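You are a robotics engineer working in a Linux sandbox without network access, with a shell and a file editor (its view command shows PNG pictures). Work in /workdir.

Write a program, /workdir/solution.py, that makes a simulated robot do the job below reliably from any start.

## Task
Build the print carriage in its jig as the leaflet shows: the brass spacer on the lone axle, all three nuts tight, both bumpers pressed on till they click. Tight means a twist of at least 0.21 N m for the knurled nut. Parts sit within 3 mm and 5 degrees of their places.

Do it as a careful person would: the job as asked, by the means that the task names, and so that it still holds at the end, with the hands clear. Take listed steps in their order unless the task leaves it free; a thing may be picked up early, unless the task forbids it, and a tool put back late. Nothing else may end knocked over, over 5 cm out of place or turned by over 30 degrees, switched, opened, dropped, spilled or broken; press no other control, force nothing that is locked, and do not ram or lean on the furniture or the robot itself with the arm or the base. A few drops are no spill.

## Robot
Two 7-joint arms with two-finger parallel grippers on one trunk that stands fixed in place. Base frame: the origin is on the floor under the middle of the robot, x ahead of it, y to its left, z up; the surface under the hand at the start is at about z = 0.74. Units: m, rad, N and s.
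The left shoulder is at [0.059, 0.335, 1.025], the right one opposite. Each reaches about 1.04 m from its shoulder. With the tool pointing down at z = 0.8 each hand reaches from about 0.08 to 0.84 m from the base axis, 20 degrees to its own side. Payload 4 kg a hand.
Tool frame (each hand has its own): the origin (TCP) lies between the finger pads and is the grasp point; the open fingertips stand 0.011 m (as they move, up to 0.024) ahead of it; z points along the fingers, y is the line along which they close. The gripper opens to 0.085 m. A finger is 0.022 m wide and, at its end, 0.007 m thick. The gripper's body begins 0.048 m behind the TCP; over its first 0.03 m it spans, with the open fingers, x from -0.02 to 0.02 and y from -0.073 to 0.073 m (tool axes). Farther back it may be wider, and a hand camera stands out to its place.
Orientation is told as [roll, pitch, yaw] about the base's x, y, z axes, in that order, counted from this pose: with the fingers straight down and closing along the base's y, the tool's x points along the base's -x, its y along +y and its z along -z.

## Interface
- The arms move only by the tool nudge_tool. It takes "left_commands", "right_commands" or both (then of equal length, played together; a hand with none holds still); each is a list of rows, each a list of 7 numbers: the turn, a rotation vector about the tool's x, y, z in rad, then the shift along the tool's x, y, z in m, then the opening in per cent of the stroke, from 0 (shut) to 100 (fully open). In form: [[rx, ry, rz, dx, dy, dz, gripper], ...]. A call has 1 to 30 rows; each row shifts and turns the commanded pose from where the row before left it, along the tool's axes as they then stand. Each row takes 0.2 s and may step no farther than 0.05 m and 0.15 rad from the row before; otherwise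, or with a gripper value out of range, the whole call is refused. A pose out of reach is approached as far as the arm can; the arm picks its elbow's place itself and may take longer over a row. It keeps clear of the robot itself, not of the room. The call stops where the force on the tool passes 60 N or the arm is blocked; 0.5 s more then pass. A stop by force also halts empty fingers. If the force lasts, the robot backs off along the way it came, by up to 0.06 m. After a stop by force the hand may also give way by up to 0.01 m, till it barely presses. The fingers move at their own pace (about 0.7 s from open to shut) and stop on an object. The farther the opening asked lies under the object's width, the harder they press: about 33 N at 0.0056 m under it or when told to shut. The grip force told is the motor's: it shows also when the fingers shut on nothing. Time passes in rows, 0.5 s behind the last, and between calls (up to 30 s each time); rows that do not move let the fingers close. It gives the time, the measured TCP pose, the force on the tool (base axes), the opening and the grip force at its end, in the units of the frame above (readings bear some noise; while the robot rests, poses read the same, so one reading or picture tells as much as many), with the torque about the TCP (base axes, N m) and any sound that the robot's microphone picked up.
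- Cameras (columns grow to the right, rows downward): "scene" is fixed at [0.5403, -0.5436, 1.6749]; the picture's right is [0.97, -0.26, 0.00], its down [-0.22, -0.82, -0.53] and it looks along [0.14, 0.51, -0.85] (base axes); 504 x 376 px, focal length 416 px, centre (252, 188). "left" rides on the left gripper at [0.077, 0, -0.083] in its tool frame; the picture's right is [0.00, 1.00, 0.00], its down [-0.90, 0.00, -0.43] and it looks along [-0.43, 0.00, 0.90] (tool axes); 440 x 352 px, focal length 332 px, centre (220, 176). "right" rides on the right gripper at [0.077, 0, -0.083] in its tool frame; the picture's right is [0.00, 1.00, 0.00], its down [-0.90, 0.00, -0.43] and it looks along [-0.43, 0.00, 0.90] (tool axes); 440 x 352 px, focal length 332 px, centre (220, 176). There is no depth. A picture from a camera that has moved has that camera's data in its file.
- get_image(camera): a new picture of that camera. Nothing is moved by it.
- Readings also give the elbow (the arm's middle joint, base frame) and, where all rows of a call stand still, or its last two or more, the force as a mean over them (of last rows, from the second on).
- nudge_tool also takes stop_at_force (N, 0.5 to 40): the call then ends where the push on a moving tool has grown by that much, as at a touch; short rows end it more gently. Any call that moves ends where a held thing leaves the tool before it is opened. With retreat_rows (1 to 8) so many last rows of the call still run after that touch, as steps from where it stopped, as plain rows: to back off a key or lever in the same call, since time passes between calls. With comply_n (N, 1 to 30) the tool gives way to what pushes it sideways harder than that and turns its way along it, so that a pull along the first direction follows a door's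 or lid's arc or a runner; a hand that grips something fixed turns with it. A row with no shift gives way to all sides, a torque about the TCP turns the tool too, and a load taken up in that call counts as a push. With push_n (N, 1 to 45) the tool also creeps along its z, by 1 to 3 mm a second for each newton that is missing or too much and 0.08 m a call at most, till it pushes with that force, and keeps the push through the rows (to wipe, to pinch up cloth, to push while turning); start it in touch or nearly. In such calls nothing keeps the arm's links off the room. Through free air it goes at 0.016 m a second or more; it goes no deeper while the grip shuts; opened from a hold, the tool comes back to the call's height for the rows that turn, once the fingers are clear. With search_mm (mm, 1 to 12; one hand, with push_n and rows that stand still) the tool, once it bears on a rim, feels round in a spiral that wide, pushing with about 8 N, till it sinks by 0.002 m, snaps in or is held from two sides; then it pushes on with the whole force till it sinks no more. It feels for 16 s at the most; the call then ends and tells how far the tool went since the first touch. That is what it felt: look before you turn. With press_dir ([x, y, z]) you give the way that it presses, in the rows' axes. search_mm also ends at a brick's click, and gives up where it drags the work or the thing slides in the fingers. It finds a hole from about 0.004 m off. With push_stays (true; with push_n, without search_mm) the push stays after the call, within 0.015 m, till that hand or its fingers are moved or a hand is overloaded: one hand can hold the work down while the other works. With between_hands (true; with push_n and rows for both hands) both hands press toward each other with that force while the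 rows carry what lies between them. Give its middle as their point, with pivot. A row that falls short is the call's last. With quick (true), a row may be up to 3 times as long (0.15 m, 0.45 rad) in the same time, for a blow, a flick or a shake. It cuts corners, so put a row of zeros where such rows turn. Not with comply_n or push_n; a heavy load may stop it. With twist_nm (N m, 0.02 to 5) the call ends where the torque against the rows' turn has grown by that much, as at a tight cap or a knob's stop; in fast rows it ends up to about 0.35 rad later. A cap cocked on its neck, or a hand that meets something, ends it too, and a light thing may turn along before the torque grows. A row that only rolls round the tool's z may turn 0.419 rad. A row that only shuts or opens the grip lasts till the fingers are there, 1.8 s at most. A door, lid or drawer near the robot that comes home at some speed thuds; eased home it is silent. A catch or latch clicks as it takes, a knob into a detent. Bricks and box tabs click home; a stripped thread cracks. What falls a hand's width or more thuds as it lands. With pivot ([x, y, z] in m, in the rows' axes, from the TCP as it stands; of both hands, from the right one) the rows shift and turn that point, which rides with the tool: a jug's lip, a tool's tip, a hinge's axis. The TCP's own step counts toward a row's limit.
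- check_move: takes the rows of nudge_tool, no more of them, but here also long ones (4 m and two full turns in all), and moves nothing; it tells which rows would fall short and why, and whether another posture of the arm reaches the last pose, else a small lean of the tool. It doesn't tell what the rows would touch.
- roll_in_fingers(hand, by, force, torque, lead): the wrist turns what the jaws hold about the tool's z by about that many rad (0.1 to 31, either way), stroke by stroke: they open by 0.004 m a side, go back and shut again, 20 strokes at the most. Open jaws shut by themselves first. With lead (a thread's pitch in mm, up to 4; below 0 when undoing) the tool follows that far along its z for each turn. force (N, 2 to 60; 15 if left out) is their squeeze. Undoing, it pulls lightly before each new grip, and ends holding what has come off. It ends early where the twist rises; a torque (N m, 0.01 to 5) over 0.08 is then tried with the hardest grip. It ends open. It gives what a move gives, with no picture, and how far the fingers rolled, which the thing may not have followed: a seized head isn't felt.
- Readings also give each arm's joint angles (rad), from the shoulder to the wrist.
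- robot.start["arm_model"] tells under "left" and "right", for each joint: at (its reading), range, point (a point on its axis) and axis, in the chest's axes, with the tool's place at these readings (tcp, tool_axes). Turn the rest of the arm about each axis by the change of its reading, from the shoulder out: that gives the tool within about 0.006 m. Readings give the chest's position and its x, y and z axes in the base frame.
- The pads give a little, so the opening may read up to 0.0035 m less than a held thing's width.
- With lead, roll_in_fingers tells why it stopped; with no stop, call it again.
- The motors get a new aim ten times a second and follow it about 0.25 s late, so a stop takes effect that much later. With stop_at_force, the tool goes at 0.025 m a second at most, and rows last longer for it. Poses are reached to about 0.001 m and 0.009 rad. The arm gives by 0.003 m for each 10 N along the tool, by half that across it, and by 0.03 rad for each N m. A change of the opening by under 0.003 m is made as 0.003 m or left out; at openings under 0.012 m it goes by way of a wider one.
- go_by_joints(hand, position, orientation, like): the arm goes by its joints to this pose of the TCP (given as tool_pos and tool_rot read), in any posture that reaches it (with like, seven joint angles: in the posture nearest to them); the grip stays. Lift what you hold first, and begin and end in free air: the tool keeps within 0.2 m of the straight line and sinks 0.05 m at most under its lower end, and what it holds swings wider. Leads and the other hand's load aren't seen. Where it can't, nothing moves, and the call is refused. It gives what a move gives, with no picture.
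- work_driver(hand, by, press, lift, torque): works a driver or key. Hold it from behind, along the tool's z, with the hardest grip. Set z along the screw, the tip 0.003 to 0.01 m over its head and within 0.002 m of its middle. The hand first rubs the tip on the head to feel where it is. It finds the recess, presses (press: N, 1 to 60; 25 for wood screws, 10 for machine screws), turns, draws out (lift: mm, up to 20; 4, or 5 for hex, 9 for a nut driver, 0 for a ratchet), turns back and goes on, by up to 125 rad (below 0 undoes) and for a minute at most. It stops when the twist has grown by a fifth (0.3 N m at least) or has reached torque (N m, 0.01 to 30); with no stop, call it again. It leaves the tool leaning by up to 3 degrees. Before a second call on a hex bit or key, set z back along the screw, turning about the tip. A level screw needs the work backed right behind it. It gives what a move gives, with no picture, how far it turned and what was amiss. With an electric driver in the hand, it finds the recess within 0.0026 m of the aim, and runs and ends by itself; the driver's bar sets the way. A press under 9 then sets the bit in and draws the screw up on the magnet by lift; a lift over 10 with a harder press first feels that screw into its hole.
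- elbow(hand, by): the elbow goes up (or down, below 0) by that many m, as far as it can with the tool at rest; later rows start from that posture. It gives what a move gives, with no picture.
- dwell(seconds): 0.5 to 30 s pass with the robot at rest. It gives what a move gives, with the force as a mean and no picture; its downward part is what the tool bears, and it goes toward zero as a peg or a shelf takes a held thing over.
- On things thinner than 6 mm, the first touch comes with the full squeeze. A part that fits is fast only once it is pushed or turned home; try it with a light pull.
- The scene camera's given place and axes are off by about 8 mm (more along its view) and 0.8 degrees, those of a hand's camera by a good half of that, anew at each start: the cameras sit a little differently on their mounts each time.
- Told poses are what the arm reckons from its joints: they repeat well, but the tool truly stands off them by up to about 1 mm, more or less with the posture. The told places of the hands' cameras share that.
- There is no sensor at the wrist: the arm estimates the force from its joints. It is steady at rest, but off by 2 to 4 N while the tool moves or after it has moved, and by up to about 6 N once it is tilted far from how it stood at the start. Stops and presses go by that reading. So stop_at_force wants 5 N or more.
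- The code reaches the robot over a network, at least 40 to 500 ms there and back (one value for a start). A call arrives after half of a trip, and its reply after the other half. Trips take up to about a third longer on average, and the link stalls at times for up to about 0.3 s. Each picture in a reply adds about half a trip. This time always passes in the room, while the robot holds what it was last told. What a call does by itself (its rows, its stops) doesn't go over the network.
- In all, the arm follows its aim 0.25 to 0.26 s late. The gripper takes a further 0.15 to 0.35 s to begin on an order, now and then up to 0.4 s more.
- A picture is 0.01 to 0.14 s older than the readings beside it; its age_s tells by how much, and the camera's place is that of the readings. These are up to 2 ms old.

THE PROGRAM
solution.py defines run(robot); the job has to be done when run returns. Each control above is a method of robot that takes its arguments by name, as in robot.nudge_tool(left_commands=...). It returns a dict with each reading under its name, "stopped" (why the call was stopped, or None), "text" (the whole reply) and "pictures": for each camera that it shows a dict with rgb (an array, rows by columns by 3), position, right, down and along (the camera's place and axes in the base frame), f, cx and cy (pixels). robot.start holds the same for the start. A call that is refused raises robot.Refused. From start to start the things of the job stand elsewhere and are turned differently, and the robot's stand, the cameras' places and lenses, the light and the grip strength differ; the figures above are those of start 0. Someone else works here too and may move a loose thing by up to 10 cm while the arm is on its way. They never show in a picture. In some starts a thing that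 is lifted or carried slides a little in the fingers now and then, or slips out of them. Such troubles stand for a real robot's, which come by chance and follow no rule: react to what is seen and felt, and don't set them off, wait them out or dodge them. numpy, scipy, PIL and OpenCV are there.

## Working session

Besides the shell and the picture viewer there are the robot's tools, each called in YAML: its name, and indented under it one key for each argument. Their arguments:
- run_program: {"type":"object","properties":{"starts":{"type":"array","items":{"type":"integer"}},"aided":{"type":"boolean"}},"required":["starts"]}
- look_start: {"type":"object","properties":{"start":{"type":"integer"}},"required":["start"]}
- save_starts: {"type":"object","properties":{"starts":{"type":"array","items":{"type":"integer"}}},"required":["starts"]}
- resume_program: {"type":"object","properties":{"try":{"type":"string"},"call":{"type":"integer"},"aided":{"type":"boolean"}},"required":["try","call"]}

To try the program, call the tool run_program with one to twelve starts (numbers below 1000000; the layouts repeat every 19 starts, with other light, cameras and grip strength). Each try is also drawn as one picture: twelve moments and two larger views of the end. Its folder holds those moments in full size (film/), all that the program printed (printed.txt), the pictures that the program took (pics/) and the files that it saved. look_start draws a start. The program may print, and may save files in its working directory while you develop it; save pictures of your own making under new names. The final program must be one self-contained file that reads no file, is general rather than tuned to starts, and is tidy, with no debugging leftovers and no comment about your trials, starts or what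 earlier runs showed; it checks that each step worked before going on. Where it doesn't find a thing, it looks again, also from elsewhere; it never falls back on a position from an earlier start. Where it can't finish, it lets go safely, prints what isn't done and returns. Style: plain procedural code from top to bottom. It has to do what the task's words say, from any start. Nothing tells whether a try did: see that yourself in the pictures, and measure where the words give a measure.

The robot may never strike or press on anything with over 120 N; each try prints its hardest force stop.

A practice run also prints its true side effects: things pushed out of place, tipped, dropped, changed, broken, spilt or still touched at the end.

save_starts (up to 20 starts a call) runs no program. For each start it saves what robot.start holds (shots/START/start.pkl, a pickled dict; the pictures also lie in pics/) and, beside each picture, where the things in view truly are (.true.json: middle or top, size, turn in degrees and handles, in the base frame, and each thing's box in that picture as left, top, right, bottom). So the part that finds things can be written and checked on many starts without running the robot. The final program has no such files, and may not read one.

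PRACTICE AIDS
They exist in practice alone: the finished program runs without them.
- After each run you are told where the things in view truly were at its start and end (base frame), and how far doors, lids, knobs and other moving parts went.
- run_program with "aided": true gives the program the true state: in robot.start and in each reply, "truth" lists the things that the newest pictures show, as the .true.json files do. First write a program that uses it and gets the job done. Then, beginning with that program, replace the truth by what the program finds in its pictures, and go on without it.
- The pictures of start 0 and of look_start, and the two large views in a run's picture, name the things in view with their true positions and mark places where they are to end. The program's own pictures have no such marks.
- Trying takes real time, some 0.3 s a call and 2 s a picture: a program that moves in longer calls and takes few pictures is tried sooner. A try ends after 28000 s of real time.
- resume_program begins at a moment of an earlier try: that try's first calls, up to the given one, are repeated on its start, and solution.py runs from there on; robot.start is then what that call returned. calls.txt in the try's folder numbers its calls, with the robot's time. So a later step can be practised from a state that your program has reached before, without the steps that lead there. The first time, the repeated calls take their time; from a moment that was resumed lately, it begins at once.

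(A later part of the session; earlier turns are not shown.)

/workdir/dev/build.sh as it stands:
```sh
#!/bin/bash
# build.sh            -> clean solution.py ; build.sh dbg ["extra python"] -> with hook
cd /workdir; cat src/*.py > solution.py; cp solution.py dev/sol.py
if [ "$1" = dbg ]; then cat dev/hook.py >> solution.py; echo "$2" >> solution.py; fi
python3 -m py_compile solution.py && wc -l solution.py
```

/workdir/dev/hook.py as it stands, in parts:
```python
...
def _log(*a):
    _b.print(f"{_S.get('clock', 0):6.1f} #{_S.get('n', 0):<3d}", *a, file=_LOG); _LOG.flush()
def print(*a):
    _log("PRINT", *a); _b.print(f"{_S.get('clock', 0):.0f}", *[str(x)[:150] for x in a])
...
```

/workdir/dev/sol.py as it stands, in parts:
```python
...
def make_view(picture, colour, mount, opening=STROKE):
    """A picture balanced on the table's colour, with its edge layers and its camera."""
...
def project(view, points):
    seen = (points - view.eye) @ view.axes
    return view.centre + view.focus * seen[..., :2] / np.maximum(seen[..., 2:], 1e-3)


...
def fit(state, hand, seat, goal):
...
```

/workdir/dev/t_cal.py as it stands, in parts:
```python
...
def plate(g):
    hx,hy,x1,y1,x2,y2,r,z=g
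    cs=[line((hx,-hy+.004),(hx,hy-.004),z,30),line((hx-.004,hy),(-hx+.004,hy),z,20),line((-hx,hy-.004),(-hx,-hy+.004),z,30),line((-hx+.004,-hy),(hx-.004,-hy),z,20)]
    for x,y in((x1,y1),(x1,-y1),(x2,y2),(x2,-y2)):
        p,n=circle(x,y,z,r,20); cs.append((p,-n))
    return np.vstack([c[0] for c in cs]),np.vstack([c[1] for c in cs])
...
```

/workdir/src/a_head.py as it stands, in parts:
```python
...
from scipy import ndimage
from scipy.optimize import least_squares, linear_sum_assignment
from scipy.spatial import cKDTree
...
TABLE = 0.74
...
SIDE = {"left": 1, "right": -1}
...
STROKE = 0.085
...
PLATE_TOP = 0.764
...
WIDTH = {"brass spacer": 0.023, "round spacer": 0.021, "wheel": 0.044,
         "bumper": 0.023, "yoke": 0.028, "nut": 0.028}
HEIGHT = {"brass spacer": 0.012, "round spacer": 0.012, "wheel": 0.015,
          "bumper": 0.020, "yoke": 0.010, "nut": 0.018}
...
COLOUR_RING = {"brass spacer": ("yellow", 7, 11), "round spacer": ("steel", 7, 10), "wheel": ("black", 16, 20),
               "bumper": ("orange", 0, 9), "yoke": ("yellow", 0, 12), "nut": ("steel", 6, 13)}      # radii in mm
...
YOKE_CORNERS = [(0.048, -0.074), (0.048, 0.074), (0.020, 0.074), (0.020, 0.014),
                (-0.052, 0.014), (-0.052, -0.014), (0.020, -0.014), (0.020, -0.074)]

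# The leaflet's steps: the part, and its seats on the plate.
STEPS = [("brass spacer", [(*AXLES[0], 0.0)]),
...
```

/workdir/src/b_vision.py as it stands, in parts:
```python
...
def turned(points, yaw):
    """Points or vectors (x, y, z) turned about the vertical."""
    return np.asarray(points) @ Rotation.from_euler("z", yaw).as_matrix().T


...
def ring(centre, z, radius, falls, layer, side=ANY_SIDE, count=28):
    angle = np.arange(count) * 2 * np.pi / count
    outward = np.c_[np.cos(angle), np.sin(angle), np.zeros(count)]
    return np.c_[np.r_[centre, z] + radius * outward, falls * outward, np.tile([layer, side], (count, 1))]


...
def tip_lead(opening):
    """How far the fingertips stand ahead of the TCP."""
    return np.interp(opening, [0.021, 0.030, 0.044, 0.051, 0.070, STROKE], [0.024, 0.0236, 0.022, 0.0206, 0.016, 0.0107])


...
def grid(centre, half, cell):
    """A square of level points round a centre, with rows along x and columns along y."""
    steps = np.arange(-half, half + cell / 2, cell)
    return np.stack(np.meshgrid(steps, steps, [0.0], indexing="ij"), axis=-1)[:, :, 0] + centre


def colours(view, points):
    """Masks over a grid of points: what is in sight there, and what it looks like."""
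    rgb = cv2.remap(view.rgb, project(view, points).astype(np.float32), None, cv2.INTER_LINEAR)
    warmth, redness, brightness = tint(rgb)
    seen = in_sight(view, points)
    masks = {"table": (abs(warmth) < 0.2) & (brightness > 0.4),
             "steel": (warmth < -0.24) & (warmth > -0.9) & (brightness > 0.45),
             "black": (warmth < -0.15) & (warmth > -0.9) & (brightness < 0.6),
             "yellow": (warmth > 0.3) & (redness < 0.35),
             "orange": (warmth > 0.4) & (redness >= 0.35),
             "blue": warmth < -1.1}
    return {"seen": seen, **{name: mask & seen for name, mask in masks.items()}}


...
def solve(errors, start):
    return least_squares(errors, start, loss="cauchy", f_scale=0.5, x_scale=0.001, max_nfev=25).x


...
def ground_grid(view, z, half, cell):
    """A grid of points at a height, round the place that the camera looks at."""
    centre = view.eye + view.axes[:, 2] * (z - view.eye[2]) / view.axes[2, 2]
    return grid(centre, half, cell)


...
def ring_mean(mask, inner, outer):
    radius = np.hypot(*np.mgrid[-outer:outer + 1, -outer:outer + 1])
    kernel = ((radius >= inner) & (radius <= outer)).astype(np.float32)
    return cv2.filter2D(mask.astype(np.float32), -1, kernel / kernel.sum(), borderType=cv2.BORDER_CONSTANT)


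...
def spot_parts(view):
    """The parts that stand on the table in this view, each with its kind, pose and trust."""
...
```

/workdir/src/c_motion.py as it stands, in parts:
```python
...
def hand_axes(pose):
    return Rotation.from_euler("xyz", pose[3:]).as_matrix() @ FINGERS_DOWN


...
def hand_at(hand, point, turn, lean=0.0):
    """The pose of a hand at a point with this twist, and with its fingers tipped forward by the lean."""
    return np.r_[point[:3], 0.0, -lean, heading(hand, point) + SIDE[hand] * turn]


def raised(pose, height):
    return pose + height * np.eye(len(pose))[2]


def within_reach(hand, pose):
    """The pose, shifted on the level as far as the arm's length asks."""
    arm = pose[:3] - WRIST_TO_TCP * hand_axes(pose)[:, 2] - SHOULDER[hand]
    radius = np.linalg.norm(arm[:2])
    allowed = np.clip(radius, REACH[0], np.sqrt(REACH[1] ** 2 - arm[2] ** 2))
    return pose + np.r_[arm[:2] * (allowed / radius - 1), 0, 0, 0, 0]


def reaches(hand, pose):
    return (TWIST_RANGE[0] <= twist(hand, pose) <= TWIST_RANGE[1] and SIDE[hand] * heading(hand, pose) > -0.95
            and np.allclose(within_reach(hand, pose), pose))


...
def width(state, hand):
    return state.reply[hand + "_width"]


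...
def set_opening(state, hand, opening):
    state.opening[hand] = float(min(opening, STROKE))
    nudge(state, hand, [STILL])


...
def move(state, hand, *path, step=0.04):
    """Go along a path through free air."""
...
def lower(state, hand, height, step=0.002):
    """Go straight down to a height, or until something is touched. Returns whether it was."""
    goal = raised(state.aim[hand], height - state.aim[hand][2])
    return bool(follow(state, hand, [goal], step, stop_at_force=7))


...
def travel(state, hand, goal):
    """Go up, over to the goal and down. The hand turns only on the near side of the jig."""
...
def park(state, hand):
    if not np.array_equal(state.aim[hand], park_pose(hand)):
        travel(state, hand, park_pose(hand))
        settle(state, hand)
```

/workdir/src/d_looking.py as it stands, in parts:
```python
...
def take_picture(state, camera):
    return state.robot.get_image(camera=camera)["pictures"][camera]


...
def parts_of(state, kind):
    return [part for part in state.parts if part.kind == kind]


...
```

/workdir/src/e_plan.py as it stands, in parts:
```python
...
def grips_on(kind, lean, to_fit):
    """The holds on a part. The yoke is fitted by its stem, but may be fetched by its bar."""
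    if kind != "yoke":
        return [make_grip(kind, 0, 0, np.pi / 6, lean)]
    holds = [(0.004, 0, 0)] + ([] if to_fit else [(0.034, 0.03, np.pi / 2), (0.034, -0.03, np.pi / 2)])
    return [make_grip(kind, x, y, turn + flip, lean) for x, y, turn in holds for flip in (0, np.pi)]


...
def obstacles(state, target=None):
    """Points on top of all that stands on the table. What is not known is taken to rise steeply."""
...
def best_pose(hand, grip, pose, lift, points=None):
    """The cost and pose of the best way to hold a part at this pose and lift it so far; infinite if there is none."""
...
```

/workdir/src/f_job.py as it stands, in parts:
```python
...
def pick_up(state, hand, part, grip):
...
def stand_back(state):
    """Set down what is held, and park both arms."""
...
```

```bash
cd /workdir && grep -n "STEP" runs/01[123]_start*/log.txt | grep "STEP brass" | cut -c1-330; python3 - <<'E'
import cv2,numpy as np
def crop(f,x,y,r=40):
    im=cv2.imread(f); return cv2.resize(im[max(y-r,0):y+r,max(x-r,0):x+r],(400,400),interpolation=cv2.INTER_CUBIC)
ims=[crop('runs/013_start4/pics/644_right.png',223,152),crop('runs/013_start4/pics/646_right.png',223,72,30),crop('runs/013_start11/pics/447_right.png',299,160,30),crop('runs/013_start11/pics/445_right.png',376,197,30)]
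cv2.imwrite('/tmp/m.png',np.hstack(ims))
E
```

```text
runs/011_start2/log.txt:33:  86.1 #51  STEP brass spacer [('whe', 0.619, 0.315), ('bra', 0.37, 0.297), ('rou', 0.403, 0.347), ('rou', 0.292, 0.2), ('whe', 0.319, 0.069), ('whe', 0.461, 0.254), ('bum', 0.406, -0.28), ('nut', 0.342, -0.184), ('yok', 0.608, -0.16), ('nut', 0.639, -0.018), ('nut', 0.306, -0.009), ('bum', 0.373, -0.1
runs/012_start0/log.txt:32:  69.3 #49  STEP brass spacer [('bra', 0.624, 0.395), ('whe', 0.748, 0.268), ('rou', 0.483, 0.27), ('rou', 0.597, 0.276), ('nut', 0.876, -0.29), ('whe', 0.475, 0.173), ('yok', 0.614, -0.296), ('whe', 0.74, 0.146), ('nut', 0.766, -0.018), ('bum', 0.505, -0.062), ('nut', 0.533, 0.016), ('bum', 0.456, -0.
runs/012_start12/log.txt:32:  70.7 #49  STEP brass spacer [('rou', 0.678, 0.335), ('whe', 0.611, 0.249), ('bra', 0.537, 0.239), ('bum', 0.647, -0.462), ('yok', 0.92, -0.263), ('nut', 0.493, -0.303), ('nut', 0.563, -0.348), ('rou', 0.75, 0.15), ('bum', 0.594, -0.249), ('whe', 0.769, -0.025), ('nut', 0.748, -0.197), ('whe', 0.506,
runs/012_start13/log.txt:33:  78.6 #51  STEP brass spacer [('whe', 0.681, 0.413), ('rou', 0.512, 0.306), ('whe', 0.409, 0.399), ('bra', 0.568, 0.353), ('nut', 0.617, -0.388), ('whe', 0.708, 0.244), ('bum', 0.476, -0.198), ('bum', 0.586, -0.182), ('nut', 0.523, -0.258), ('nut', 0.606, -0.119), ('rou', 0.725, 0.131), ('yok', 0.429
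runs/012_start16/log.txt:33:  89.5 #51  STEP brass spacer [('whe', 0.465, 0.554), ('rou', 0.356, 0.324), ('bra', 0.456, 0.395), ('whe', 0.527, 0.373), ('yok', 0.527, -0.261), ('bum', 0.297, -0.029), ('bum', 0.663, -0.148), ('nut', 0.6, -0.067), ('whe', 0.321, 0.095), ('nut', 0.618, 0.229), ('rou', 0.625, 0.157), ('nut', 0.402, -
runs/012_start5/log.txt:33:  77.0 #51  STEP brass spacer [('whe', 0.379, 0.411), ('whe', 0.43, 0.234), ('bra', 0.317, 0.128), ('yok', 0.355, -0.305), ('rou', 0.281, -0.104), ('nut', 0.638, -0.031), ('whe', 0.639, 0.177), ('rou', 0.565, 0.222), ('bum', 0.655, -0.086), ('bum', 0.328, -0.052), ('nut', 0.327, 0.009), ('nut', 0.38, -
runs/012_start7/log.txt:34:  92.1 #53  STEP brass spacer [('rou', 0.603, 0.258), ('bra', 0.417, 0.171), ('yok', 0.487, -0.403), ('nut', 0.742, -0.242), ('whe', 0.407, 0.011), ('rou', 0.375, 0.112), ('whe', 0.545, 0.16), ('bum', 0.323, -0.344), ('bum', 0.34, -0.226), ('nut', 0.505, -0.277), ('nut', 0.382, -0.086), ('whe', 0.405, 
runs/012_start8/log.txt:32:  81.2 #49  STEP brass spacer [('rou', 0.433, 0.491), ('rou', 0.584, 0.486), ('whe', 0.622, 0.346), ('whe', 0.624, 0.426), ('bra', 0.47, 0.413), ('yok', 0.66, -0.227), ('nut', 0.394, -0.148), ('nut', 0.516, -0.321), ('nut', 0.678, -0.064), ('bum', 0.584, -0.062), ('bum', 0.491, 0.225), ('whe', 0.439, 0
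runs/012_start9/log.txt:34:  77.6 #53  STEP brass spacer [('whe', 0.545, 0.226), ('rou', 0.762, 0.27), ('whe', 0.582, 0.322), ('rou', 0.669, 0.235), ('whe', 0.837, 0.184), ('bum', 0.543, 0.164), ('nut', 0.529, -0.247), ('nut', 0.606, -0.158), ('yok', 0.813, -0.2), ('bum', 0.499, -0.054), ('nut', 0.576, -0.108), ('bra', 0.561, 0.
runs/013_start1/log.txt:33:  78.2 #51  STEP brass spacer [('rou', 0.587, 0.339), ('rou', 0.503, 0.423), ('bra', 0.449, 0.286), ('whe', 0.516, 0.28), ('yok', 0.773, -0.21), ('whe', 0.421, 0.098), ('bum', 0.449, -0.367), ('nut', 0.415, -0.199), ('whe', 0.725, 0.136), ('nut', 0.716, -0.037), ('bum', 0.723, 0.034), ('nut', 0.467, -0
runs/013_start10/log.txt:34:  74.1 #53  STEP brass spacer [('whe', 0.417, 0.273), ('rou', 0.598, 0.285), ('whe', 0.479, 0.417), ('whe', 0.522, 0.302), ('yok', 0.623, -0.33), ('bra', 0.398, 0.158), ('nut', 0.47, -0.259), ('nut', 0.478, -0.187), ('nut', 0.486, -0.311), ('bum', 0.765, -0.17), ('rou', 0.695, 0.187), ('bum', 0.464, -
runs/013_start11/log.txt:32:  72.5 #49  STEP brass spacer [('whe', 0.751, 0.457), ('rou', 0.671, 0.36), ('whe', 0.524, 0.264), ('whe', 0.508, 0.38), ('rou', 0.579, 0.285), ('bum', 0.719, -0.288), ('bum', 0.462, -0.093), ('nut', 0.548, -0.323), ('yok', 0.581, -0.176), ('bra', 0.509, 0.101), ('nut', 0.483, 0.044), ('nut', 0.489, -
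runs/013_start14/log.txt:32:  77.8 #49  STEP brass spacer [('rou', 0.712, 0.471), ('whe', 0.767, 0.267), ('rou', 0.488, 0.272), ('whe', 0.546, 0.382), ('whe', 0.619, 0.272), ('yok', 0.729, -0.291), ('bra', 0.506, 0.205), ('bum', 0.449, -0.228), ('nut', 0.577, -0.164), ('nut', 0.779, 0.073), ('bum', 0.498, 0.11), ('nut', 0.485, -
runs/013_start3/log.txt:33:  78.1 #51  STEP brass spacer [('bra', 0.495, 0.236), ('whe', 0.535, 0.309), ('yok', 0.67, -0.363), ('whe', 0.41, 0.172), ('rou', 0.642, 0.21), ('nut', 0.475, -0.234), ('nut', 0.521, -0.377), ('whe', 0.697, 0.126), ('bum', 0.541, -0.193), ('bum', 0.738, -0.046), ('rou', 0.697, 0.044), ('nut', 0.44, -0.
runs/013_start4/log.txt:34:  92.6 #53  STEP brass spacer [('whe', 0.651, 0.301), ('bra', 0.505, 0.244), ('whe', 0.522, 0.159), ('nut', 0.403, -0.428), ('nut', 0.545, -0.439), ('rou', 0.695, 0.18), ('rou', 0.42, 0.052), ('whe', 0.633, 0.176), ('yok', 0.685, -0.294), ('bum', 0.763, -0.101), ('nut', 0.742, -0.034), ('bum', 0.429, -
runs/013_start6/log.txt:33:  78.0 #51  STEP brass spacer [('whe', 0.582, 0.334), ('rou', 0.408, 0.225), ('whe', 0.365, 0.359), ('whe', 0.548, 0.243), ('yok', 0.468, -0.398), ('bum', 0.642, -0.372), ('nut', 0.319, -0.003), ('bra', 0.303, 0.058), ('bum', 0.292, -0.153), ('nut', 0.345, -0.087), ('nut', 0.392, -0.212), ('rou', 0.389
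runs/013_start9/log.txt:34:  81.0 #53  STEP brass spacer [('whe', 0.545, 0.225), ('rou', 0.761, 0.27), ('whe', 0.581, 0.322), ('rou', 0.669, 0.235), ('whe', 0.832, 0.182), ('bum', 0.542, 0.164), ('nut', 0.529, -0.247), ('nut', 0.606, -0.157), ('yok', 0.813, -0.198), ('bum', 0.5, -0.056), ('nut', 0.577, -0.109), ('bra', 0.561, 0.
```

View /tmp/m.png

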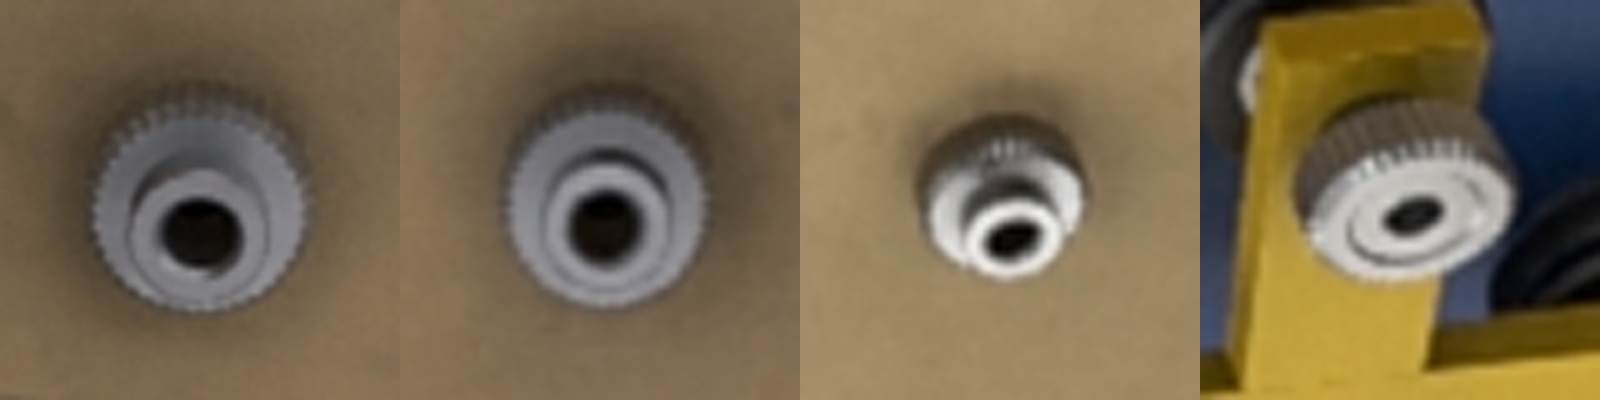

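```bash
cd /workdir && cp -r src src_v1 && cat > dev/x_tip.py <<'E'
import pickle
TIPPING = np.array([0.63, 0.63 - np.pi / 2])
GRIP_HEIGHT = {"nut": 0.013, "bumper": 0.009, "round spacer": 0.006, "brass spacer": 0.006, "wheel": 0.0075}

def quarter_turn_poses(kind, spot, yaw, leans, heights):
    sin, cos = np.sin(leans), np.cos(leans)
    x, z = np.linalg.solve(np.c_[sin, cos], 0.011 * abs(sin) + tip_lead(WIDTH[kind]) * cos - heights + [0.0015, 0])
    poses = [np.r_[spot[:2], TABLE + height, 0, -lean, yaw] for lean, height in zip(leans, heights)]
    return [pose - np.r_[hand_axes(pose) @ [x, 0, z], 0, 0, 0] for pose in poses]

def crowding(pose, kind, points):
    points = (points[np.linalg.norm(points[:, :2] - pose[:2], axis=1) < 0.2 + 0.25 * abs(pose[4])] - pose[:3]) @ hand_axes(pose)
    points[:, 1] = abs(points[:, 1])
    inner = WIDTH[kind] / 2 + 0.008
    boxes = [((-0.011, inner, -0.02), (0.011, inner + 0.01, 0.024)), ((-0.02, 0, -0.09), (0.02, 0.073, -0.02)),
             ((0.02, 0, -0.115), (0.1, 0.025, -0.07)), ((-0.055, 0, -0.38), (0.085, 0.06, -0.09))]
    gaps = np.array([np.linalg.norm(points - np.clip(points, low, high), axis=1).min(initial=1) for low, high in boxes])
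    return np.sum(2 * np.maximum(1 - gaps / 0.02, 0) ** 2 + 10 * (gaps < 0.001))

def tipping_place(state, hand, kind):
    now, points = state.aim[hand], obstacles(state)
    tree = cKDTree(points[:, :2])
    spots = grid([state.jig[0] - 0.04, 0, TABLE + 0.025], 0.5, 0.02).reshape(-1, 3)
    spots = spots[(abs(spots[:, 0] - state.jig[0] + 0.04) < 0.15) & (SIDE[hand] * spots[:, 1] > 0.1)]
    spots = spots[np.argsort(np.linalg.norm(spots - now[:3], axis=1))]
    for room, limit in ((0.06, 1), (0.04, 3)):
        for spot in spots[tree.query(spots[:, :2])[0] > room]:
            for turn in (1.6, 2.0, 1.2):
                poses = [hand_at(hand, spot, turn, lean) for lean in (0, *TIPPING)]
                if all(reaches(hand, raised(pose, 0.05)) and crowding(pose, kind, points) < limit for pose in poses):
                    return spot, poses[0][5]
    raise RuntimeError("no room")

def views_of(state, hand, spot, tag, DATA):
    state.opening[hand] = STROKE
    for turn, h in ((1.9, 0.10), (3.5, 0.10), (0.3, 0.10), (0.3, 0.22)):
        travel(state, hand, within_reach(hand, hand_at(hand, np.r_[spot[:2], TABLE + h], turn)))
        pic = take_picture(state, hand)
        DATA.append(dict(tag=tag, hand=hand, pic=pic, mount=state.mount[hand], colour=state.colour[hand], truth=_S["truth"], spot=spot, plate=state.plate[hand]))
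    t = min(_S["truth"], key=lambda t: np.linalg.norm(np.array(t["centre"][:2]) - spot[:2]))
    print(tag, np.round(spot[:2], 3), {k: t[k] for k in ("name", "centre", "yaw", "tilt", "size")})
    pickle.dump(DATA, open("data.pkl", "wb"))

def do_step(state, kind, seats):
    DATA = []
    for kind, n in (("nut", 1), ("nut", 2), ("bumper", 1), ("bumper", 2), ("round spacer", 1), ("brass spacer", 1)):
        try:
            ways = [(best_pose(h, g, p.pose, 0.03, obstacles(state, p))[0], h, g, p) for p in parts_of(state, kind) for h in SIDE for g in grips_on(kind, 0, False) if p.trust > 0.01]
            _, hand, grip, part = min(ways, key=lambda w: w[0])
            pick_up(state, hand, part, grip)
            spot, yaw = tipping_place(state, hand, kind)
            pose = np.r_[spot[:2] + turned(state.held.offset, yaw)[:2], TABLE + state.held.offset[2], 0, 0, yaw]
            travel(state, hand, raised(pose, 0.015))
            lower(state, hand, pose[2] - 0.006)
            hs = [GRIP_HEIGHT[kind], WIDTH[kind] / 2, HEIGHT[kind] - GRIP_HEIGHT[kind]]
            for k in range(n):
                a, b = quarter_turn_poses(kind, spot, yaw, TIPPING, np.array(hs[k:k + 2]))
                set_opening(state, hand, width(state, hand) + 0.006)
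                move(state, hand, raised(state.aim[hand], 0.008), raised(a, 0.008), step=0.005)
                lower(state, hand, a[2])
                set_opening(state, hand, 0.0)
                take_picture(state, hand)
                move(state, hand, raised(a, 0.025), raised(b, 0.025), raised(b, 0.008), step=0.01)
                lower(state, hand, b[2] - 0.004)
                _log("END", b)
                take_picture(state, hand); take_picture(state, "scene")
            set_opening(state, hand, width(state, hand) + 0.008)
            state.held = None
            move(state, hand, raised(state.aim[hand], 0.05), step=0.01)
            move(state, hand, np.r_[spot[:2], TABLE + 0.1, 0, 0, yaw])
            views_of(state, hand, spot, f"{kind}{n}", DATA)
            state.parts.append(SimpleNamespace(kind=kind, pose=np.r_[spot[:2], TABLE, 0], trust=0.0))
            park(state, hand)
        except RuntimeError as e:
            print("trouble", kind, e); stand_back(state)
    return seats
E
dev/build.sh dbg "$(cat dev/x_tip.py)"
```

```text
1168 solution.py
```

run_program:
  starts: [2,14]
  aided: true

```text
start 2: the program ran to its end; ended at 443 s after 257 calls; force stops 0; side effects: none; picture: runs/014_start2/film.png
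truly, at the start (base frame, m): round wheel spacer middle [0.293, 0.2, 0.746], turned -144.0 degrees; guide wheel middle [0.618, 0.315, 0.747], turned 17.0 degrees; round wheel spacer middle [0.403, 0.347, 0.746], turned -66.0 degrees; guide wheel middle [0.32, 0.068, 0.747], turned -80.0 degrees; hex wheel spacer middle [0.369, 0.297, 0.746], turned 107.0 degrees; guide wheel middle [0.461, 0.253, 0.747], turned 140.0 degrees; wheel yoke middle [0.61, -0.16, 0.745], turned 75.0 degrees; knurled nut middle [0.64, -0.018, 0.749], turned 102.0 degrees; knurled nut middle [0.307, -0.01, 0.749], turned -16.0 degrees; knurled nut middle [0.343, -0.184, 0.749], turned -27.0 degrees; end bumper middle [0.407, -0.28, 0.75], turned -56.0 degrees; end bumper middle [0.375, -0.132, 0.75], turned 0.0 degrees; carriage plate middle [0.49, 0.08, 0.783], turned -90.0 degrees
truly, at the end (base frame, m): round wheel spacer middle [0.293, 0.2, 0.746], turned -144.0 degrees; guide wheel middle [0.618, 0.315, 0.747], turned 17.0 degrees; round wheel spacer middle [0.412, 0.36, 0.75], turned 7.0 degrees; guide wheel middle [0.32, 0.068, 0.747], turned -80.0 degrees; hex wheel spacer middle [0.362, 0.3, 0.752], turned 175.0 degrees; guide wheel middle [0.461, 0.253, 0.747], turned 140.0 degrees; wheel yoke middle [0.61, -0.16, 0.745], turned 75.0 degrees; knurled nut middle [0.64, -0.018, 0.749], turned 102.0 degrees; knurled nut middle [0.307, -0.01, 0.749], turned -16.0 degrees; knurled nut middle [0.349, -0.22, 0.749], turned 124.0 degrees; end bumper middle [0.41, -0.282, 0.751], turned -174.0 degrees; end bumper middle [0.369, -0.14, 0.75], turned 135.0 degrees; carriage plate middle [0.49, 0.08, 0.783], turned -90.0 degrees; leaflet middle [0.837, 0.058, 0.873], turned -86.0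 degrees
96 trouble nut the nut is not between the fingers
176 nut2 [ 0.349 -0.22 ] {'name': 'knurled nut', 'centre': [0.349, -0.22, 0.749], 'yaw': 124.0, 'tilt': 180, 'size': [0.028, 0.028, 0.018]}
237 bumper1 [ 0.409 -0.28 ] {'name': 'end bumper', 'centre': [0.41, -0.282, 0.751], 'yaw': -174.0, 'tilt': 90, 'size': [0.023, 0.023, 0.02]}
315 bumper2 [ 0.369 -0.14 ] {'name': 'end bumper', 'centre': [0.369, -0.14, 0.75], 'yaw': 135.0, 'tilt': 180, 'size': [0.023, 0.023, 0.02]}
375 round spacer1 [0.409 0.36 ] {'name': 'round wheel spacer', 'centre': [0.412, 0.36, 0.75], 'yaw': 7.0, 'tilt': 90, 'size': [0.021, 0.021, 0.012]}
435 brass spacer1 [0.369 0.3  ] {'name': 'hex wheel spacer', 'centre': [0.362, 0.3, 0.752], 'yaw': 175.0, 'tilt': 90, 'size': [0.027, 0.023, 0.012]}
443 Not done: brass spacer, round spacers, wheels, bumpers, yoke, nuts

start 14: the program ran to its end; ended at 405 s after 246 calls; force stops 0; side effects: none; picture: runs/014_start14/film.png
truly, at the start (base frame, m): round wheel spacer middle [0.713, 0.472, 0.746], turned 103.0 degrees; guide wheel middle [0.547, 0.382, 0.747], turned 49.0 degrees; round wheel spacer middle [0.489, 0.272, 0.746], turned -87.0 degrees; guide wheel middle [0.768, 0.268, 0.747], turned 4.0 degrees; hex wheel spacer middle [0.505, 0.206, 0.746], turned 105.0 degrees; guide wheel middle [0.62, 0.272, 0.747], turned 97.0 degrees; wheel yoke middle [0.73, -0.292, 0.745], turned 46.0 degrees; knurled nut middle [0.485, -0.066, 0.749], turned 178.0 degrees; knurled nut middle [0.779, 0.073, 0.749], turned 51.0 degrees; knurled nut middle [0.576, -0.163, 0.749], turned 18.0 degrees; end bumper middle [0.448, -0.227, 0.75], turned -168.0 degrees; end bumper middle [0.497, 0.11, 0.75], turned 107.0 degrees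; carriage plate middle [0.64, 0.08, 0.783], turned -90.0 degrees
truly, at the end (base frame, m): round wheel spacer middle [0.713, 0.472, 0.746], turned 103.0 degrees; guide wheel middle [0.547, 0.382, 0.747], turned 49.0 degrees; round wheel spacer middle [0.481, 0.28, 0.75], turned -4.0 degrees; guide wheel middle [0.768, 0.268, 0.747], turned 4.0 degrees; hex wheel spacer middle [0.474, 0.199, 0.752], turned -174.0 degrees; guide wheel middle [0.62, 0.272, 0.747], turned 97.0 degrees; wheel yoke middle [0.73, -0.292, 0.745], turned 46.0 degrees; knurled nut middle [0.442, -0.123, 0.749], turned 177.0 degrees; knurled nut middle [0.779, 0.073, 0.749], turned 51.0 degrees; knurled nut middle [0.56, -0.156, 0.754], turned 17.0 degrees; end bumper middle [0.481, -0.221, 0.75], turned 94.0 degrees; end bumper middle [0.64, 0.361, 0.751], turned -175.0 degrees; carriage plate middle [0.64, 0.08, 0.783], turned -90.0 degrees; leaflet middle [0.999, 0.071, 0.873], turned -90.0 degrees
132 nut1 [ 0.561 -0.16 ] {'name': 'knurled nut', 'centre': [0.56, -0.156, 0.754], 'yaw': 17.0, 'tilt': 90, 'size': [0.028, 0.028, 0.018]}
146 trouble nut the nut is not between the fingers
206 bumper1 [0.641 0.36 ] {'name': 'end bumper', 'centre': [0.64, 0.361, 0.751], 'yaw': -175.0, 'tilt': 90, 'size': [0.023, 0.023, 0.02]}
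282 bumper2 [ 0.481 -0.22 ] {'name': 'end bumper', 'centre': [0.481, -0.221, 0.75], 'yaw': 94.0, 'tilt': 180, 'size': [0.023, 0.023, 0.02]}
341 round spacer1 [0.481 0.28 ] {'name': 'round wheel spacer', 'centre': [0.481, 0.28, 0.75], 'yaw': -4.0, 'tilt': 90, 'size': [0.021, 0.021, 0.012]}
397 brass spacer1 [0.481 0.2  ] {'name': 'hex wheel spacer', 'centre': [0.474, 0.199, 0.752], 'yaw': -174.0, 'tilt': 90, 'size': [0.027, 0.023, 0.012]}
405 Not done: brass spacer, round spacers, wheels, bumpers, yoke, nuts
```

```bash
cd /workdir
cat > dev/t_tipview.py <<'E'
import sys,pickle; sys.path.insert(0,'dev')
from sol import *
ims=[]
for f in sys.argv[1:]:
    for d in pickle.load(open(f,'rb')):
        v=make_view(d['pic'],d['colour'],d['mount'])
        t=min(d['truth'],key=lambda t:np.linalg.norm(np.array(t['centre'][:2])-d['spot'][:2]))
        c=np.array(t['centre']); p=project(v,c); r=v.focus*0.026/np.linalg.norm(c-v.eye)
        M=np.array([[r/100,0,p[0]-r],[0,r/100,p[1]-r]])
        im=cv2.warpAffine(d['pic']['rgb'][...,::-1].copy(),M,(200,200),flags=cv2.WARP_INVERSE_MAP|cv2.INTER_CUBIC)
        cv2.putText(im,d['tag'],(2,12),0,0.4,(0,255,0)); ims.append(im)
while len(ims)%8: ims.append(ims[0]*0)
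cv2.imwrite('/tmp/m.png',np.vstack([np.hstack(ims[k:k+8]) for k in range(0,len(ims),8)]))
E
python3 dev/t_tipview.py runs/014_start{2,14}/data.pkl
```

```text
(no output)
```

View /tmp/m.png

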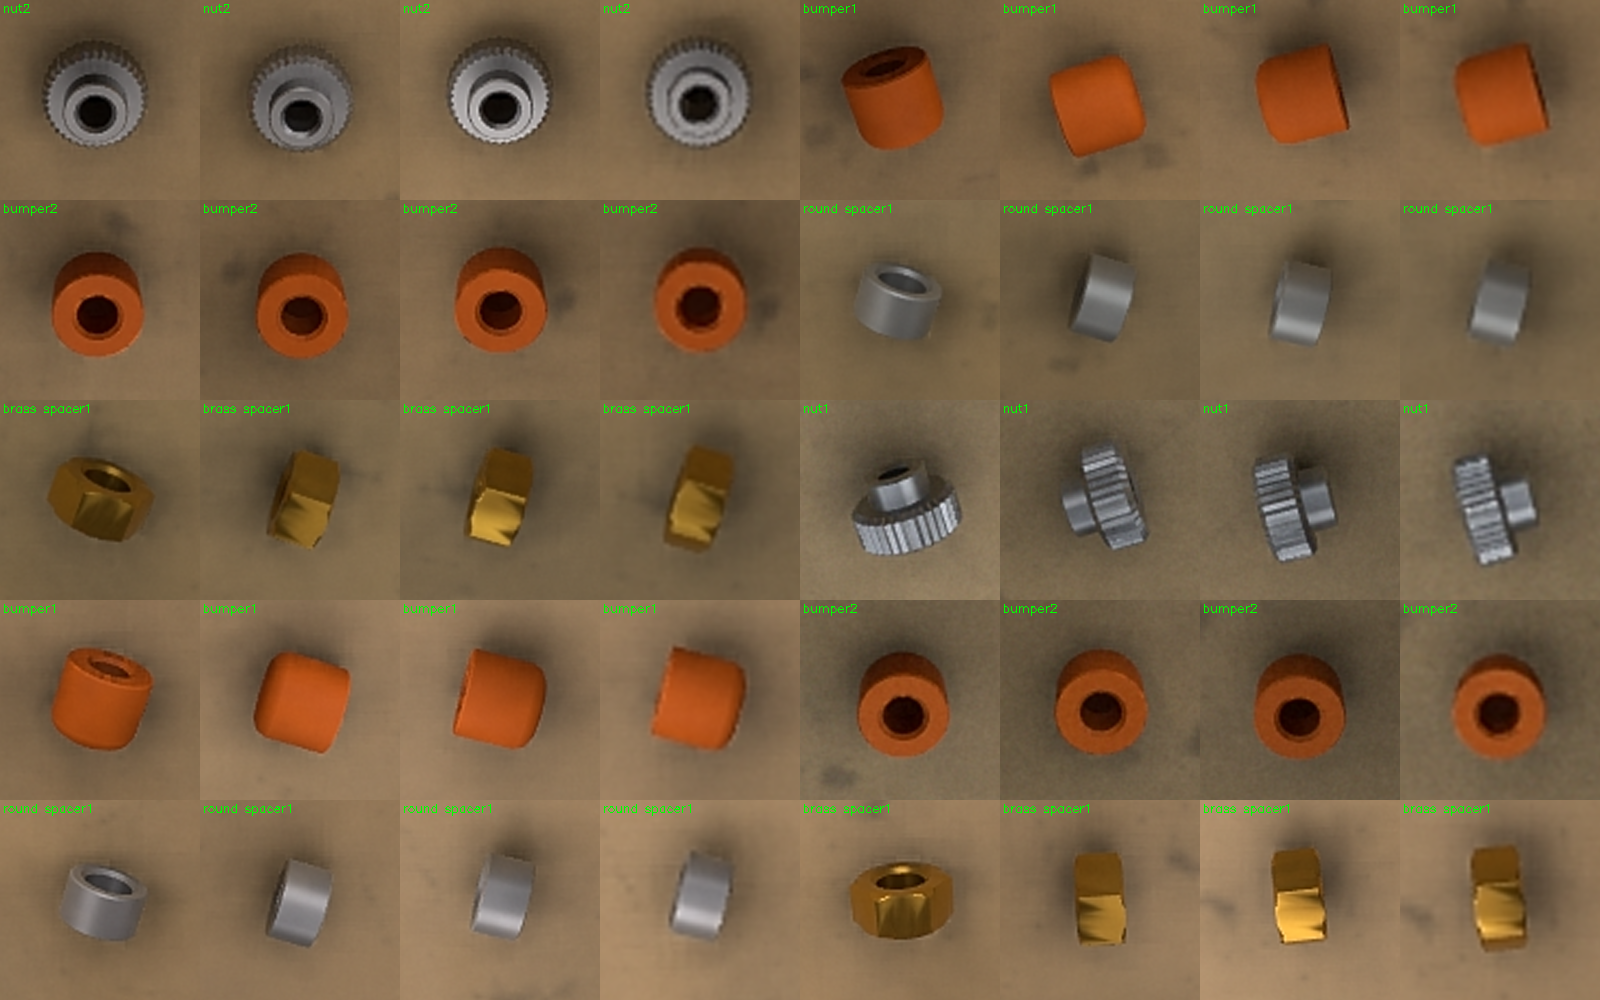

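```bash
cd /workdir && python3 - <<'E'
import re
p='src/a_head.py'; s=open(p).read()
s=s.replace("from scipy.optimize import least_squares, linear_sum_assignment","from scipy.optimize import least_squares, linear_sum_assignment, minimize")
s=s.replace('''# The leaflet's steps''','''# The round parts as convex pieces, and the marks on their ends, each told by heights and radii.
PROFILE = {"brass spacer": [[(0.0005, 0.0133), (0.0115, 0.0133)]], "round spacer": [[(0, 0.0105), (0.012, 0.0105)]],
           "wheel": [[(0.001, 0.022), (0.014, 0.022)]], "bumper": [[(0, 0.0115), (0.016, 0.0115), (0.02, 0.008)]],
           "nut": [[(0, 0.0078), (0.008, 0.0078)], [(0.008, 0.014), (0.018, 0.014)]]}
END_MARKS = {"brass spacer": [(0, 0.0065), (0.012, 0.0065)], "round spacer": [(0, 0.007), (0.012, 0.007)],
             "wheel": [(0, 0.014), (0.015, 0.014)], "bumper": [(0, 0.005)], "yoke": [],
             "nut": [(0, 0.005), (0.018, 0.004)]}

# The leaflet's steps''')
open(p,'w').write(s)
p='src/b_vision.py'; s=open(p).read()
s=s.replace('''             "blue": warmth < -1.1}
''','''             "blue": warmth < -1.1,
             "dim": rgb.max(axis=-1) < 85,
             "dark": rgb.max(axis=-1) < 55}
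''')
open(p,'w').write(s)
E
cat > src/bb_fallen.py <<'E'


# ---------------------------------------------------------------- fallen parts

def solid(kind):
    """A part as convex pieces, each a set of points about the part's middle."""
    if kind == "yoke":
        pieces = [[(*YOKE_CORNERS[corner], z) for corner in corners for z in (0, HEIGHT[kind])]
                  for corners in ((0, 1, 2, 7), (3, 4, 5, 6))]
    else:
        pieces = [np.vstack([ring((0, 0), z, radius, 0, 0, count=6 if kind == "brass spacer" else 20)[:, :3]
                             for z, radius in piece]) for piece in PROFILE[kind]]
    return [np.array(piece) - [0, 0, HEIGHT[kind] / 2] for piece in pieces]


def telltale(kind, masks):
    """The mask that a part of this kind fills, however it lies. A wheel is told by its hub."""
    return masks["steel"] | masks["orange"] if kind == "wheel" else masks[COLOUR_RING[kind][0]]


def spot_strays(view, kind, height):
    """The places at this height where a patch of the part's colour shows, with other colours round it."""
    points = ground_grid(view, height, 0.3, 0.001)
    masks = colours(view, points)
    own = cv2.GaussianBlur(ring_mean(telltale(kind, masks), 0, 11), (0, 0), 3)
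    other = ring_mean(masks["seen"] & ~telltale(kind, masks), 24, 28)
    return points[(own > 0.35) & (other > 0.5) & (own == cv2.dilate(own, np.ones((21, 21), np.uint8)))]


def triangulate(views, kind, guess):
    """The point near a guess at which all views show the most of the part's colour."""
    size = np.ptp(np.vstack(solid(kind)))
    best = (-np.inf, guess)
    for height in np.arange(TABLE + 0.005, PLATE_TOP + 0.065, 0.003):
        points = grid([*guess[:2], height], 1.5 * size, size / 20)
        shares = [cv2.GaussianBlur(np.float32(telltale(kind, colours(view, points))), (0, 0), 6) for view in views]
        score = np.prod(shares, axis=0) * np.exp(-np.sum(((points - guess)[..., :2] / (1.5 * size)) ** 2, axis=-1))
        best = max(best, (score.max(), points.reshape(-1, 3)[score.argmax()]), key=lambda pair: pair[0])
    return best[1]


def evidence(view, kind, points):
    """Over a grid of points: how much the picture speaks for the part's body there, and for a mark on its end."""
    masks = colours(view, points)
    body = np.select([masks[COLOUR_RING[kind][0]], masks["dim"], masks["seen"]], [1.0, -0.15, -1.0])
    if kind == "wheel":
        return body, np.where(telltale(kind, masks), 2.0, -1.0)
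    return body, np.where(masks["dark"], 2.0, 0.0 if "spacer" in kind else -1.0)


def shadow(eye, pieces, points):
    """The share of each cell of a grid that convex pieces hide from an eye."""
    canvas = np.zeros(points.shape[:2], np.uint8)
    corner, cell = points[0, 0], points[1, 0, 0] - points[0, 0, 0]
    for piece in pieces:
        cast = eye + (piece - eye) * (corner[2] - eye[2]) / (piece[:, 2:] - eye[2])
        hull = cv2.convexHull(np.int32(16 * (cast - corner)[:, 1::-1] / cell))
        cv2.fillConvexPoly(canvas, hull, 255, cv2.LINE_AA, 4)
    return canvas / np.float32(255)


def fit_fallen(views, kind, guess):
    """The middle and the axes of a part that may lie any way near a guess, and the trust in them."""
    pieces, start = solid(kind), triangulate(views, kind, guess)
    size = np.ptp(np.vstack(pieces))
    points = grid(start, 1.1 * size, size / 45)
    maps = [evidence(view, kind, points) for view in views]
    marks = [ring((0, 0), z - HEIGHT[kind] / 2, radius, 0, 0)[:, :3] for z, radius in END_MARKS[kind]]

    def unpack(values, attitude):
        return start + 0.004 * values[:3], (Rotation.from_rotvec(0.25 * values[3:]) * attitude).as_matrix()

    def agreement(middle, axes):
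        gain = area = 0.0
        for view, (for_body, for_mark) in zip(views, maps):
            body = shadow(view.eye, [piece @ axes.T + middle for piece in pieces], points)
            shown = [mark for mark in marks if mark[0, 2] * ((view.eye - middle) @ axes[:, 2] - mark[0, 2]) > 0]
            mark = shadow(view.eye, [mark @ axes.T + middle for mark in shown], points)
            gain, area = gain + np.sum((body - mark) * for_body + mark * for_mark), area + body.sum()
        return gain, area

    def improve(values, attitude, tries):
        result = minimize(lambda new: -agreement(*unpack(new, attitude))[0], values, method="Nelder-Mead",
                          options={"initial_simplex": values + np.eye(7, 6), "maxfev": tries})
        return result.fun, result.x, attitude

    turns = np.arange(8) * np.pi / 4
    angles = [(0, turn) for turn in turns] if kind == "yoke" else [(0, 0), (np.pi, 0), *[(np.pi / 2, turn) for turn in turns]]
    fits = [improve(np.zeros(6), Rotation.from_euler("yz", pair), 120) for pair in angles]
    fits = [improve(values, attitude, 300) for _, values, attitude in sorted(fits, key=lambda fit: fit[0])[:4]]
    middle, axes = unpack(*min(fits, key=lambda fit: fit[0])[1:])
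    return middle, axes, np.divide(*agreement(middle, axes))
E
dev/build.sh
cat > dev/t_fall.py <<'E'
import sys,pickle,time; sys.path.insert(0,'dev')
from sol import *
import sol
np.set_printoptions(suppress=True,precision=2)
ims=[]
NAME={'nut':'knurled nut','bumper':'end bumper','round spacer':'round wheel spacer','brass spacer':'hex wheel spacer','wheel':'guide wheel','yoke':'wheel yoke'}
for f in sys.argv[1:]:
    D=pickle.load(open(f,'rb'))
    for k in range(0,len(D),4):
        ds=D[k:k+4]; d=ds[0]; kind=d['tag'].rstrip('0123456789')
        vs=[make_view(d['pic'],d['colour'],d['mount']) for d in ds]
        t=min([t for t in ds[-1]['truth'] if t['name']==NAME[kind]],key=lambda t:np.linalg.norm(np.array(t['centre'][:2])-d['spot'][:2])); c=np.array(t['centre'])
        cands=spot_strays(vs[3],kind,TABLE+0.015)
        g=min(cands,key=lambda p:np.linalg.norm((p-c)[:2])) if len(cands) else c
        t0=time.time(); m,ax,tr=fit_fallen(vs[:3],kind,g)
        norm=[[f"{p.kind[:3]}{p.trust:.2f}" for p in spot_parts(v) if np.linalg.norm((p.pose[:3]-c)[:2])<.02] for v in vs]
        print(f"{d['tag']:14s} n{len(cands)} g{1000*(g-c)[:2].round(3)} err{1000*(m-c).round(4)} tilt {np.degrees(np.arccos(ax[2,2])):.0f}/{t['tilt']} dir {np.degrees(np.arctan2(ax[1,2],ax[0,2])):.0f}/{t['yaw']} trust {tr:.2f} {time.time()-t0:.1f}s",[n[0] if n else '-' for n in norm])
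        for v,dd in list(zip(vs,ds))[:3]:
            p=project(v,c); r=v.focus*(0.1 if kind=='yoke' else 0.035)/np.linalg.norm(c-v.eye)
            M=np.array([[r/80,0,p[0]-r],[0,r/80,p[1]-r]])
            im=cv2.warpAffine(dd['pic']['rgb'][...,::-1].copy(),M,(160,160),flags=cv2.WARP_INVERSE_MAP|cv2.INTER_CUBIC)
            for pc in solid(kind):
                q=(project(v,pc@ax.T+m)-p+r)*80/r
                cv2.polylines(im,[cv2.convexHull(np.int32(q*16))],True,(0,255,0),1,cv2.LINE_AA,4)
            ims.append(im)
while len(ims)%9: ims.append(ims[0]*0)
cv2.imwrite('/tmp/m.png',np.vstack([np.hstack(ims[k:k+9]) for k in range(0,len(ims),9)]))
E
python3 dev/t_fall.py runs/014_start{2,14}/data.pkl
```

```text
1131 solution.py
nut2           n2 g[-2. -0.] err[-1.1 -0.5 -2.7] tilt 176/180 dir 70/124.0 trust 0.61 1.6s ['-', '-', '-', 'nut0.75']
bumper1        n2 g[-2.  0.] err[-1.4  0.1 -0.6] tilt 87/90 dir -86/-174.0 trust 0.89 1.4s ['-', '-', '-', 'bum0.73']
bumper2        n2 g[-1. -0.] err[-0.8 -0.4  2.3] tilt 4/180 dir 80/135.0 trust 0.88 1.4s ['bum0.81', 'bum0.92', 'bum0.81', 'bum0.81']
round spacer1  n4 g[ 1. -0.] err[ 0.7  0.8 -1. ] tilt 84/90 dir 101/7.0 trust 0.59 1.3s ['-', '-', '-', '-']
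brass spacer1  n1 g[-0. -0.] err[-0.1 -0.3 -1.5] tilt 91/90 dir -95/175.0 trust 0.81 1.4s ['-', '-', '-', '-']
nut1           n6 g[ 2. -2.] err[ 0.9 -0.8 -0.9] tilt 86/90 dir -75/17.0 trust 0.56 1.5s ['-', '-', '-', '-']
bumper1        n1 g[-1. -0.] err[-0.2  0.4 -0.4] tilt 84/90 dir 97/-175.0 trust 0.84 1.4s ['-', '-', '-', 'bum0.71']
bumper2        n1 g[ 1. -0.] err[ 0.6 -0.2  2.8] tilt 4/180 dir 38/94.0 trust 0.87 1.5s ['bum0.96', 'bum0.92', 'bum0.85', 'bum0.75']
round spacer1  n10 g[-1.  0.] err[-0.8  1.  -1.4] tilt 83/90 dir 90/-4.0 trust 0.58 1.5s ['-', '-', '-', '-']
brass spacer1  n1 g[-1. -1.] err[-0.4  0.4 -1.7] tilt 88/90 dir 97/-174.0 trust 0.86 1.3s ['-', '-', '-', '-']
```

```bash
cd /workdir && cat > /tmp/t.py <<'E'
import sys,pickle,time; sys.path.insert(0,'dev')
from sol import *
np.set_printoptions(suppress=True,precision=0,linewidth=200)
for f in ['runs/014_start2/data.pkl','runs/014_start14/data.pkl']:
  for d in pickle.load(open(f,'rb')):
    if d['tag'] in('bumper2','nut2'):
        v=make_view(d['pic'],d['colour'],d['mount'])
        t=min(d['truth'],key=lambda t:np.linalg.norm(np.array(t['centre'][:2])-d['spot'][:2])); c=np.array(t['centre']); top=.74+t['size'][2]
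        out=[]
        for r in (0.0005,0.002,0.0035,0.007,0.009):
            P=ring(c[:2],top,r,0,0)[None,:,:3]
            out.append(cv2.remap(v.rgb,project(v,P).astype(np.float32),None,cv2.INTER_LINEAR)[0].mean(0))
        print(d['tag'],*out)
E
python3 /tmp/t.py
```

```text
nut2 [12.  8.  4.] [14.  9.  5.] [39. 35. 31.] [154. 151. 143.] [128. 121. 110.]
nut2 [20. 16. 12.] [21. 17. 14.] [29. 26. 23.] [145. 143. 139.] [124. 122. 117.]
nut2 [20. 16. 11.] [22. 17. 13.] [58. 54. 49.] [195. 192. 186.] [150. 143. 131.]
nut2 [28. 21. 13.] [29. 23. 16.] [53. 49. 44.] [157. 154. 148.] [142. 137. 130.]
bumper2 [36.  5.  1.] [39.  6.  1.] [46.  7.  1.] [201.  93.  32.] [207.  95.  33.]
bumper2 [57. 18.  3.] [63. 21.  4.] [66. 20.  3.] [205.  94.  28.] [212.  96.  28.]
bumper2 [61. 16.  2.] [59. 15.  2.] [69. 20.  4.] [188.  85.  29.] [204.  94.  32.]
bumper2 [52. 15.  3.] [56. 16.  3.] [67. 17.  2.] [196.  91.  31.] [204.  95.  31.]
bumper2 [35.  6.  1.] [39.  8.  1.] [45.  9.  1.] [190.  88.  30.] [203.  94.  32.]
bumper2 [70. 24.  6.] [64. 20.  3.] [71. 22.  3.] [197.  90.  27.] [208.  94.  26.]
bumper2 [37.  8.  2.] [41.  8.  1.] [47. 10.  1.] [191.  85.  26.] [202.  93.  30.]
bumper2 [45. 15.  5.] [47. 14.  3.] [63. 17.  2.] [192.  88.  29.] [204.  95.  33.]
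```

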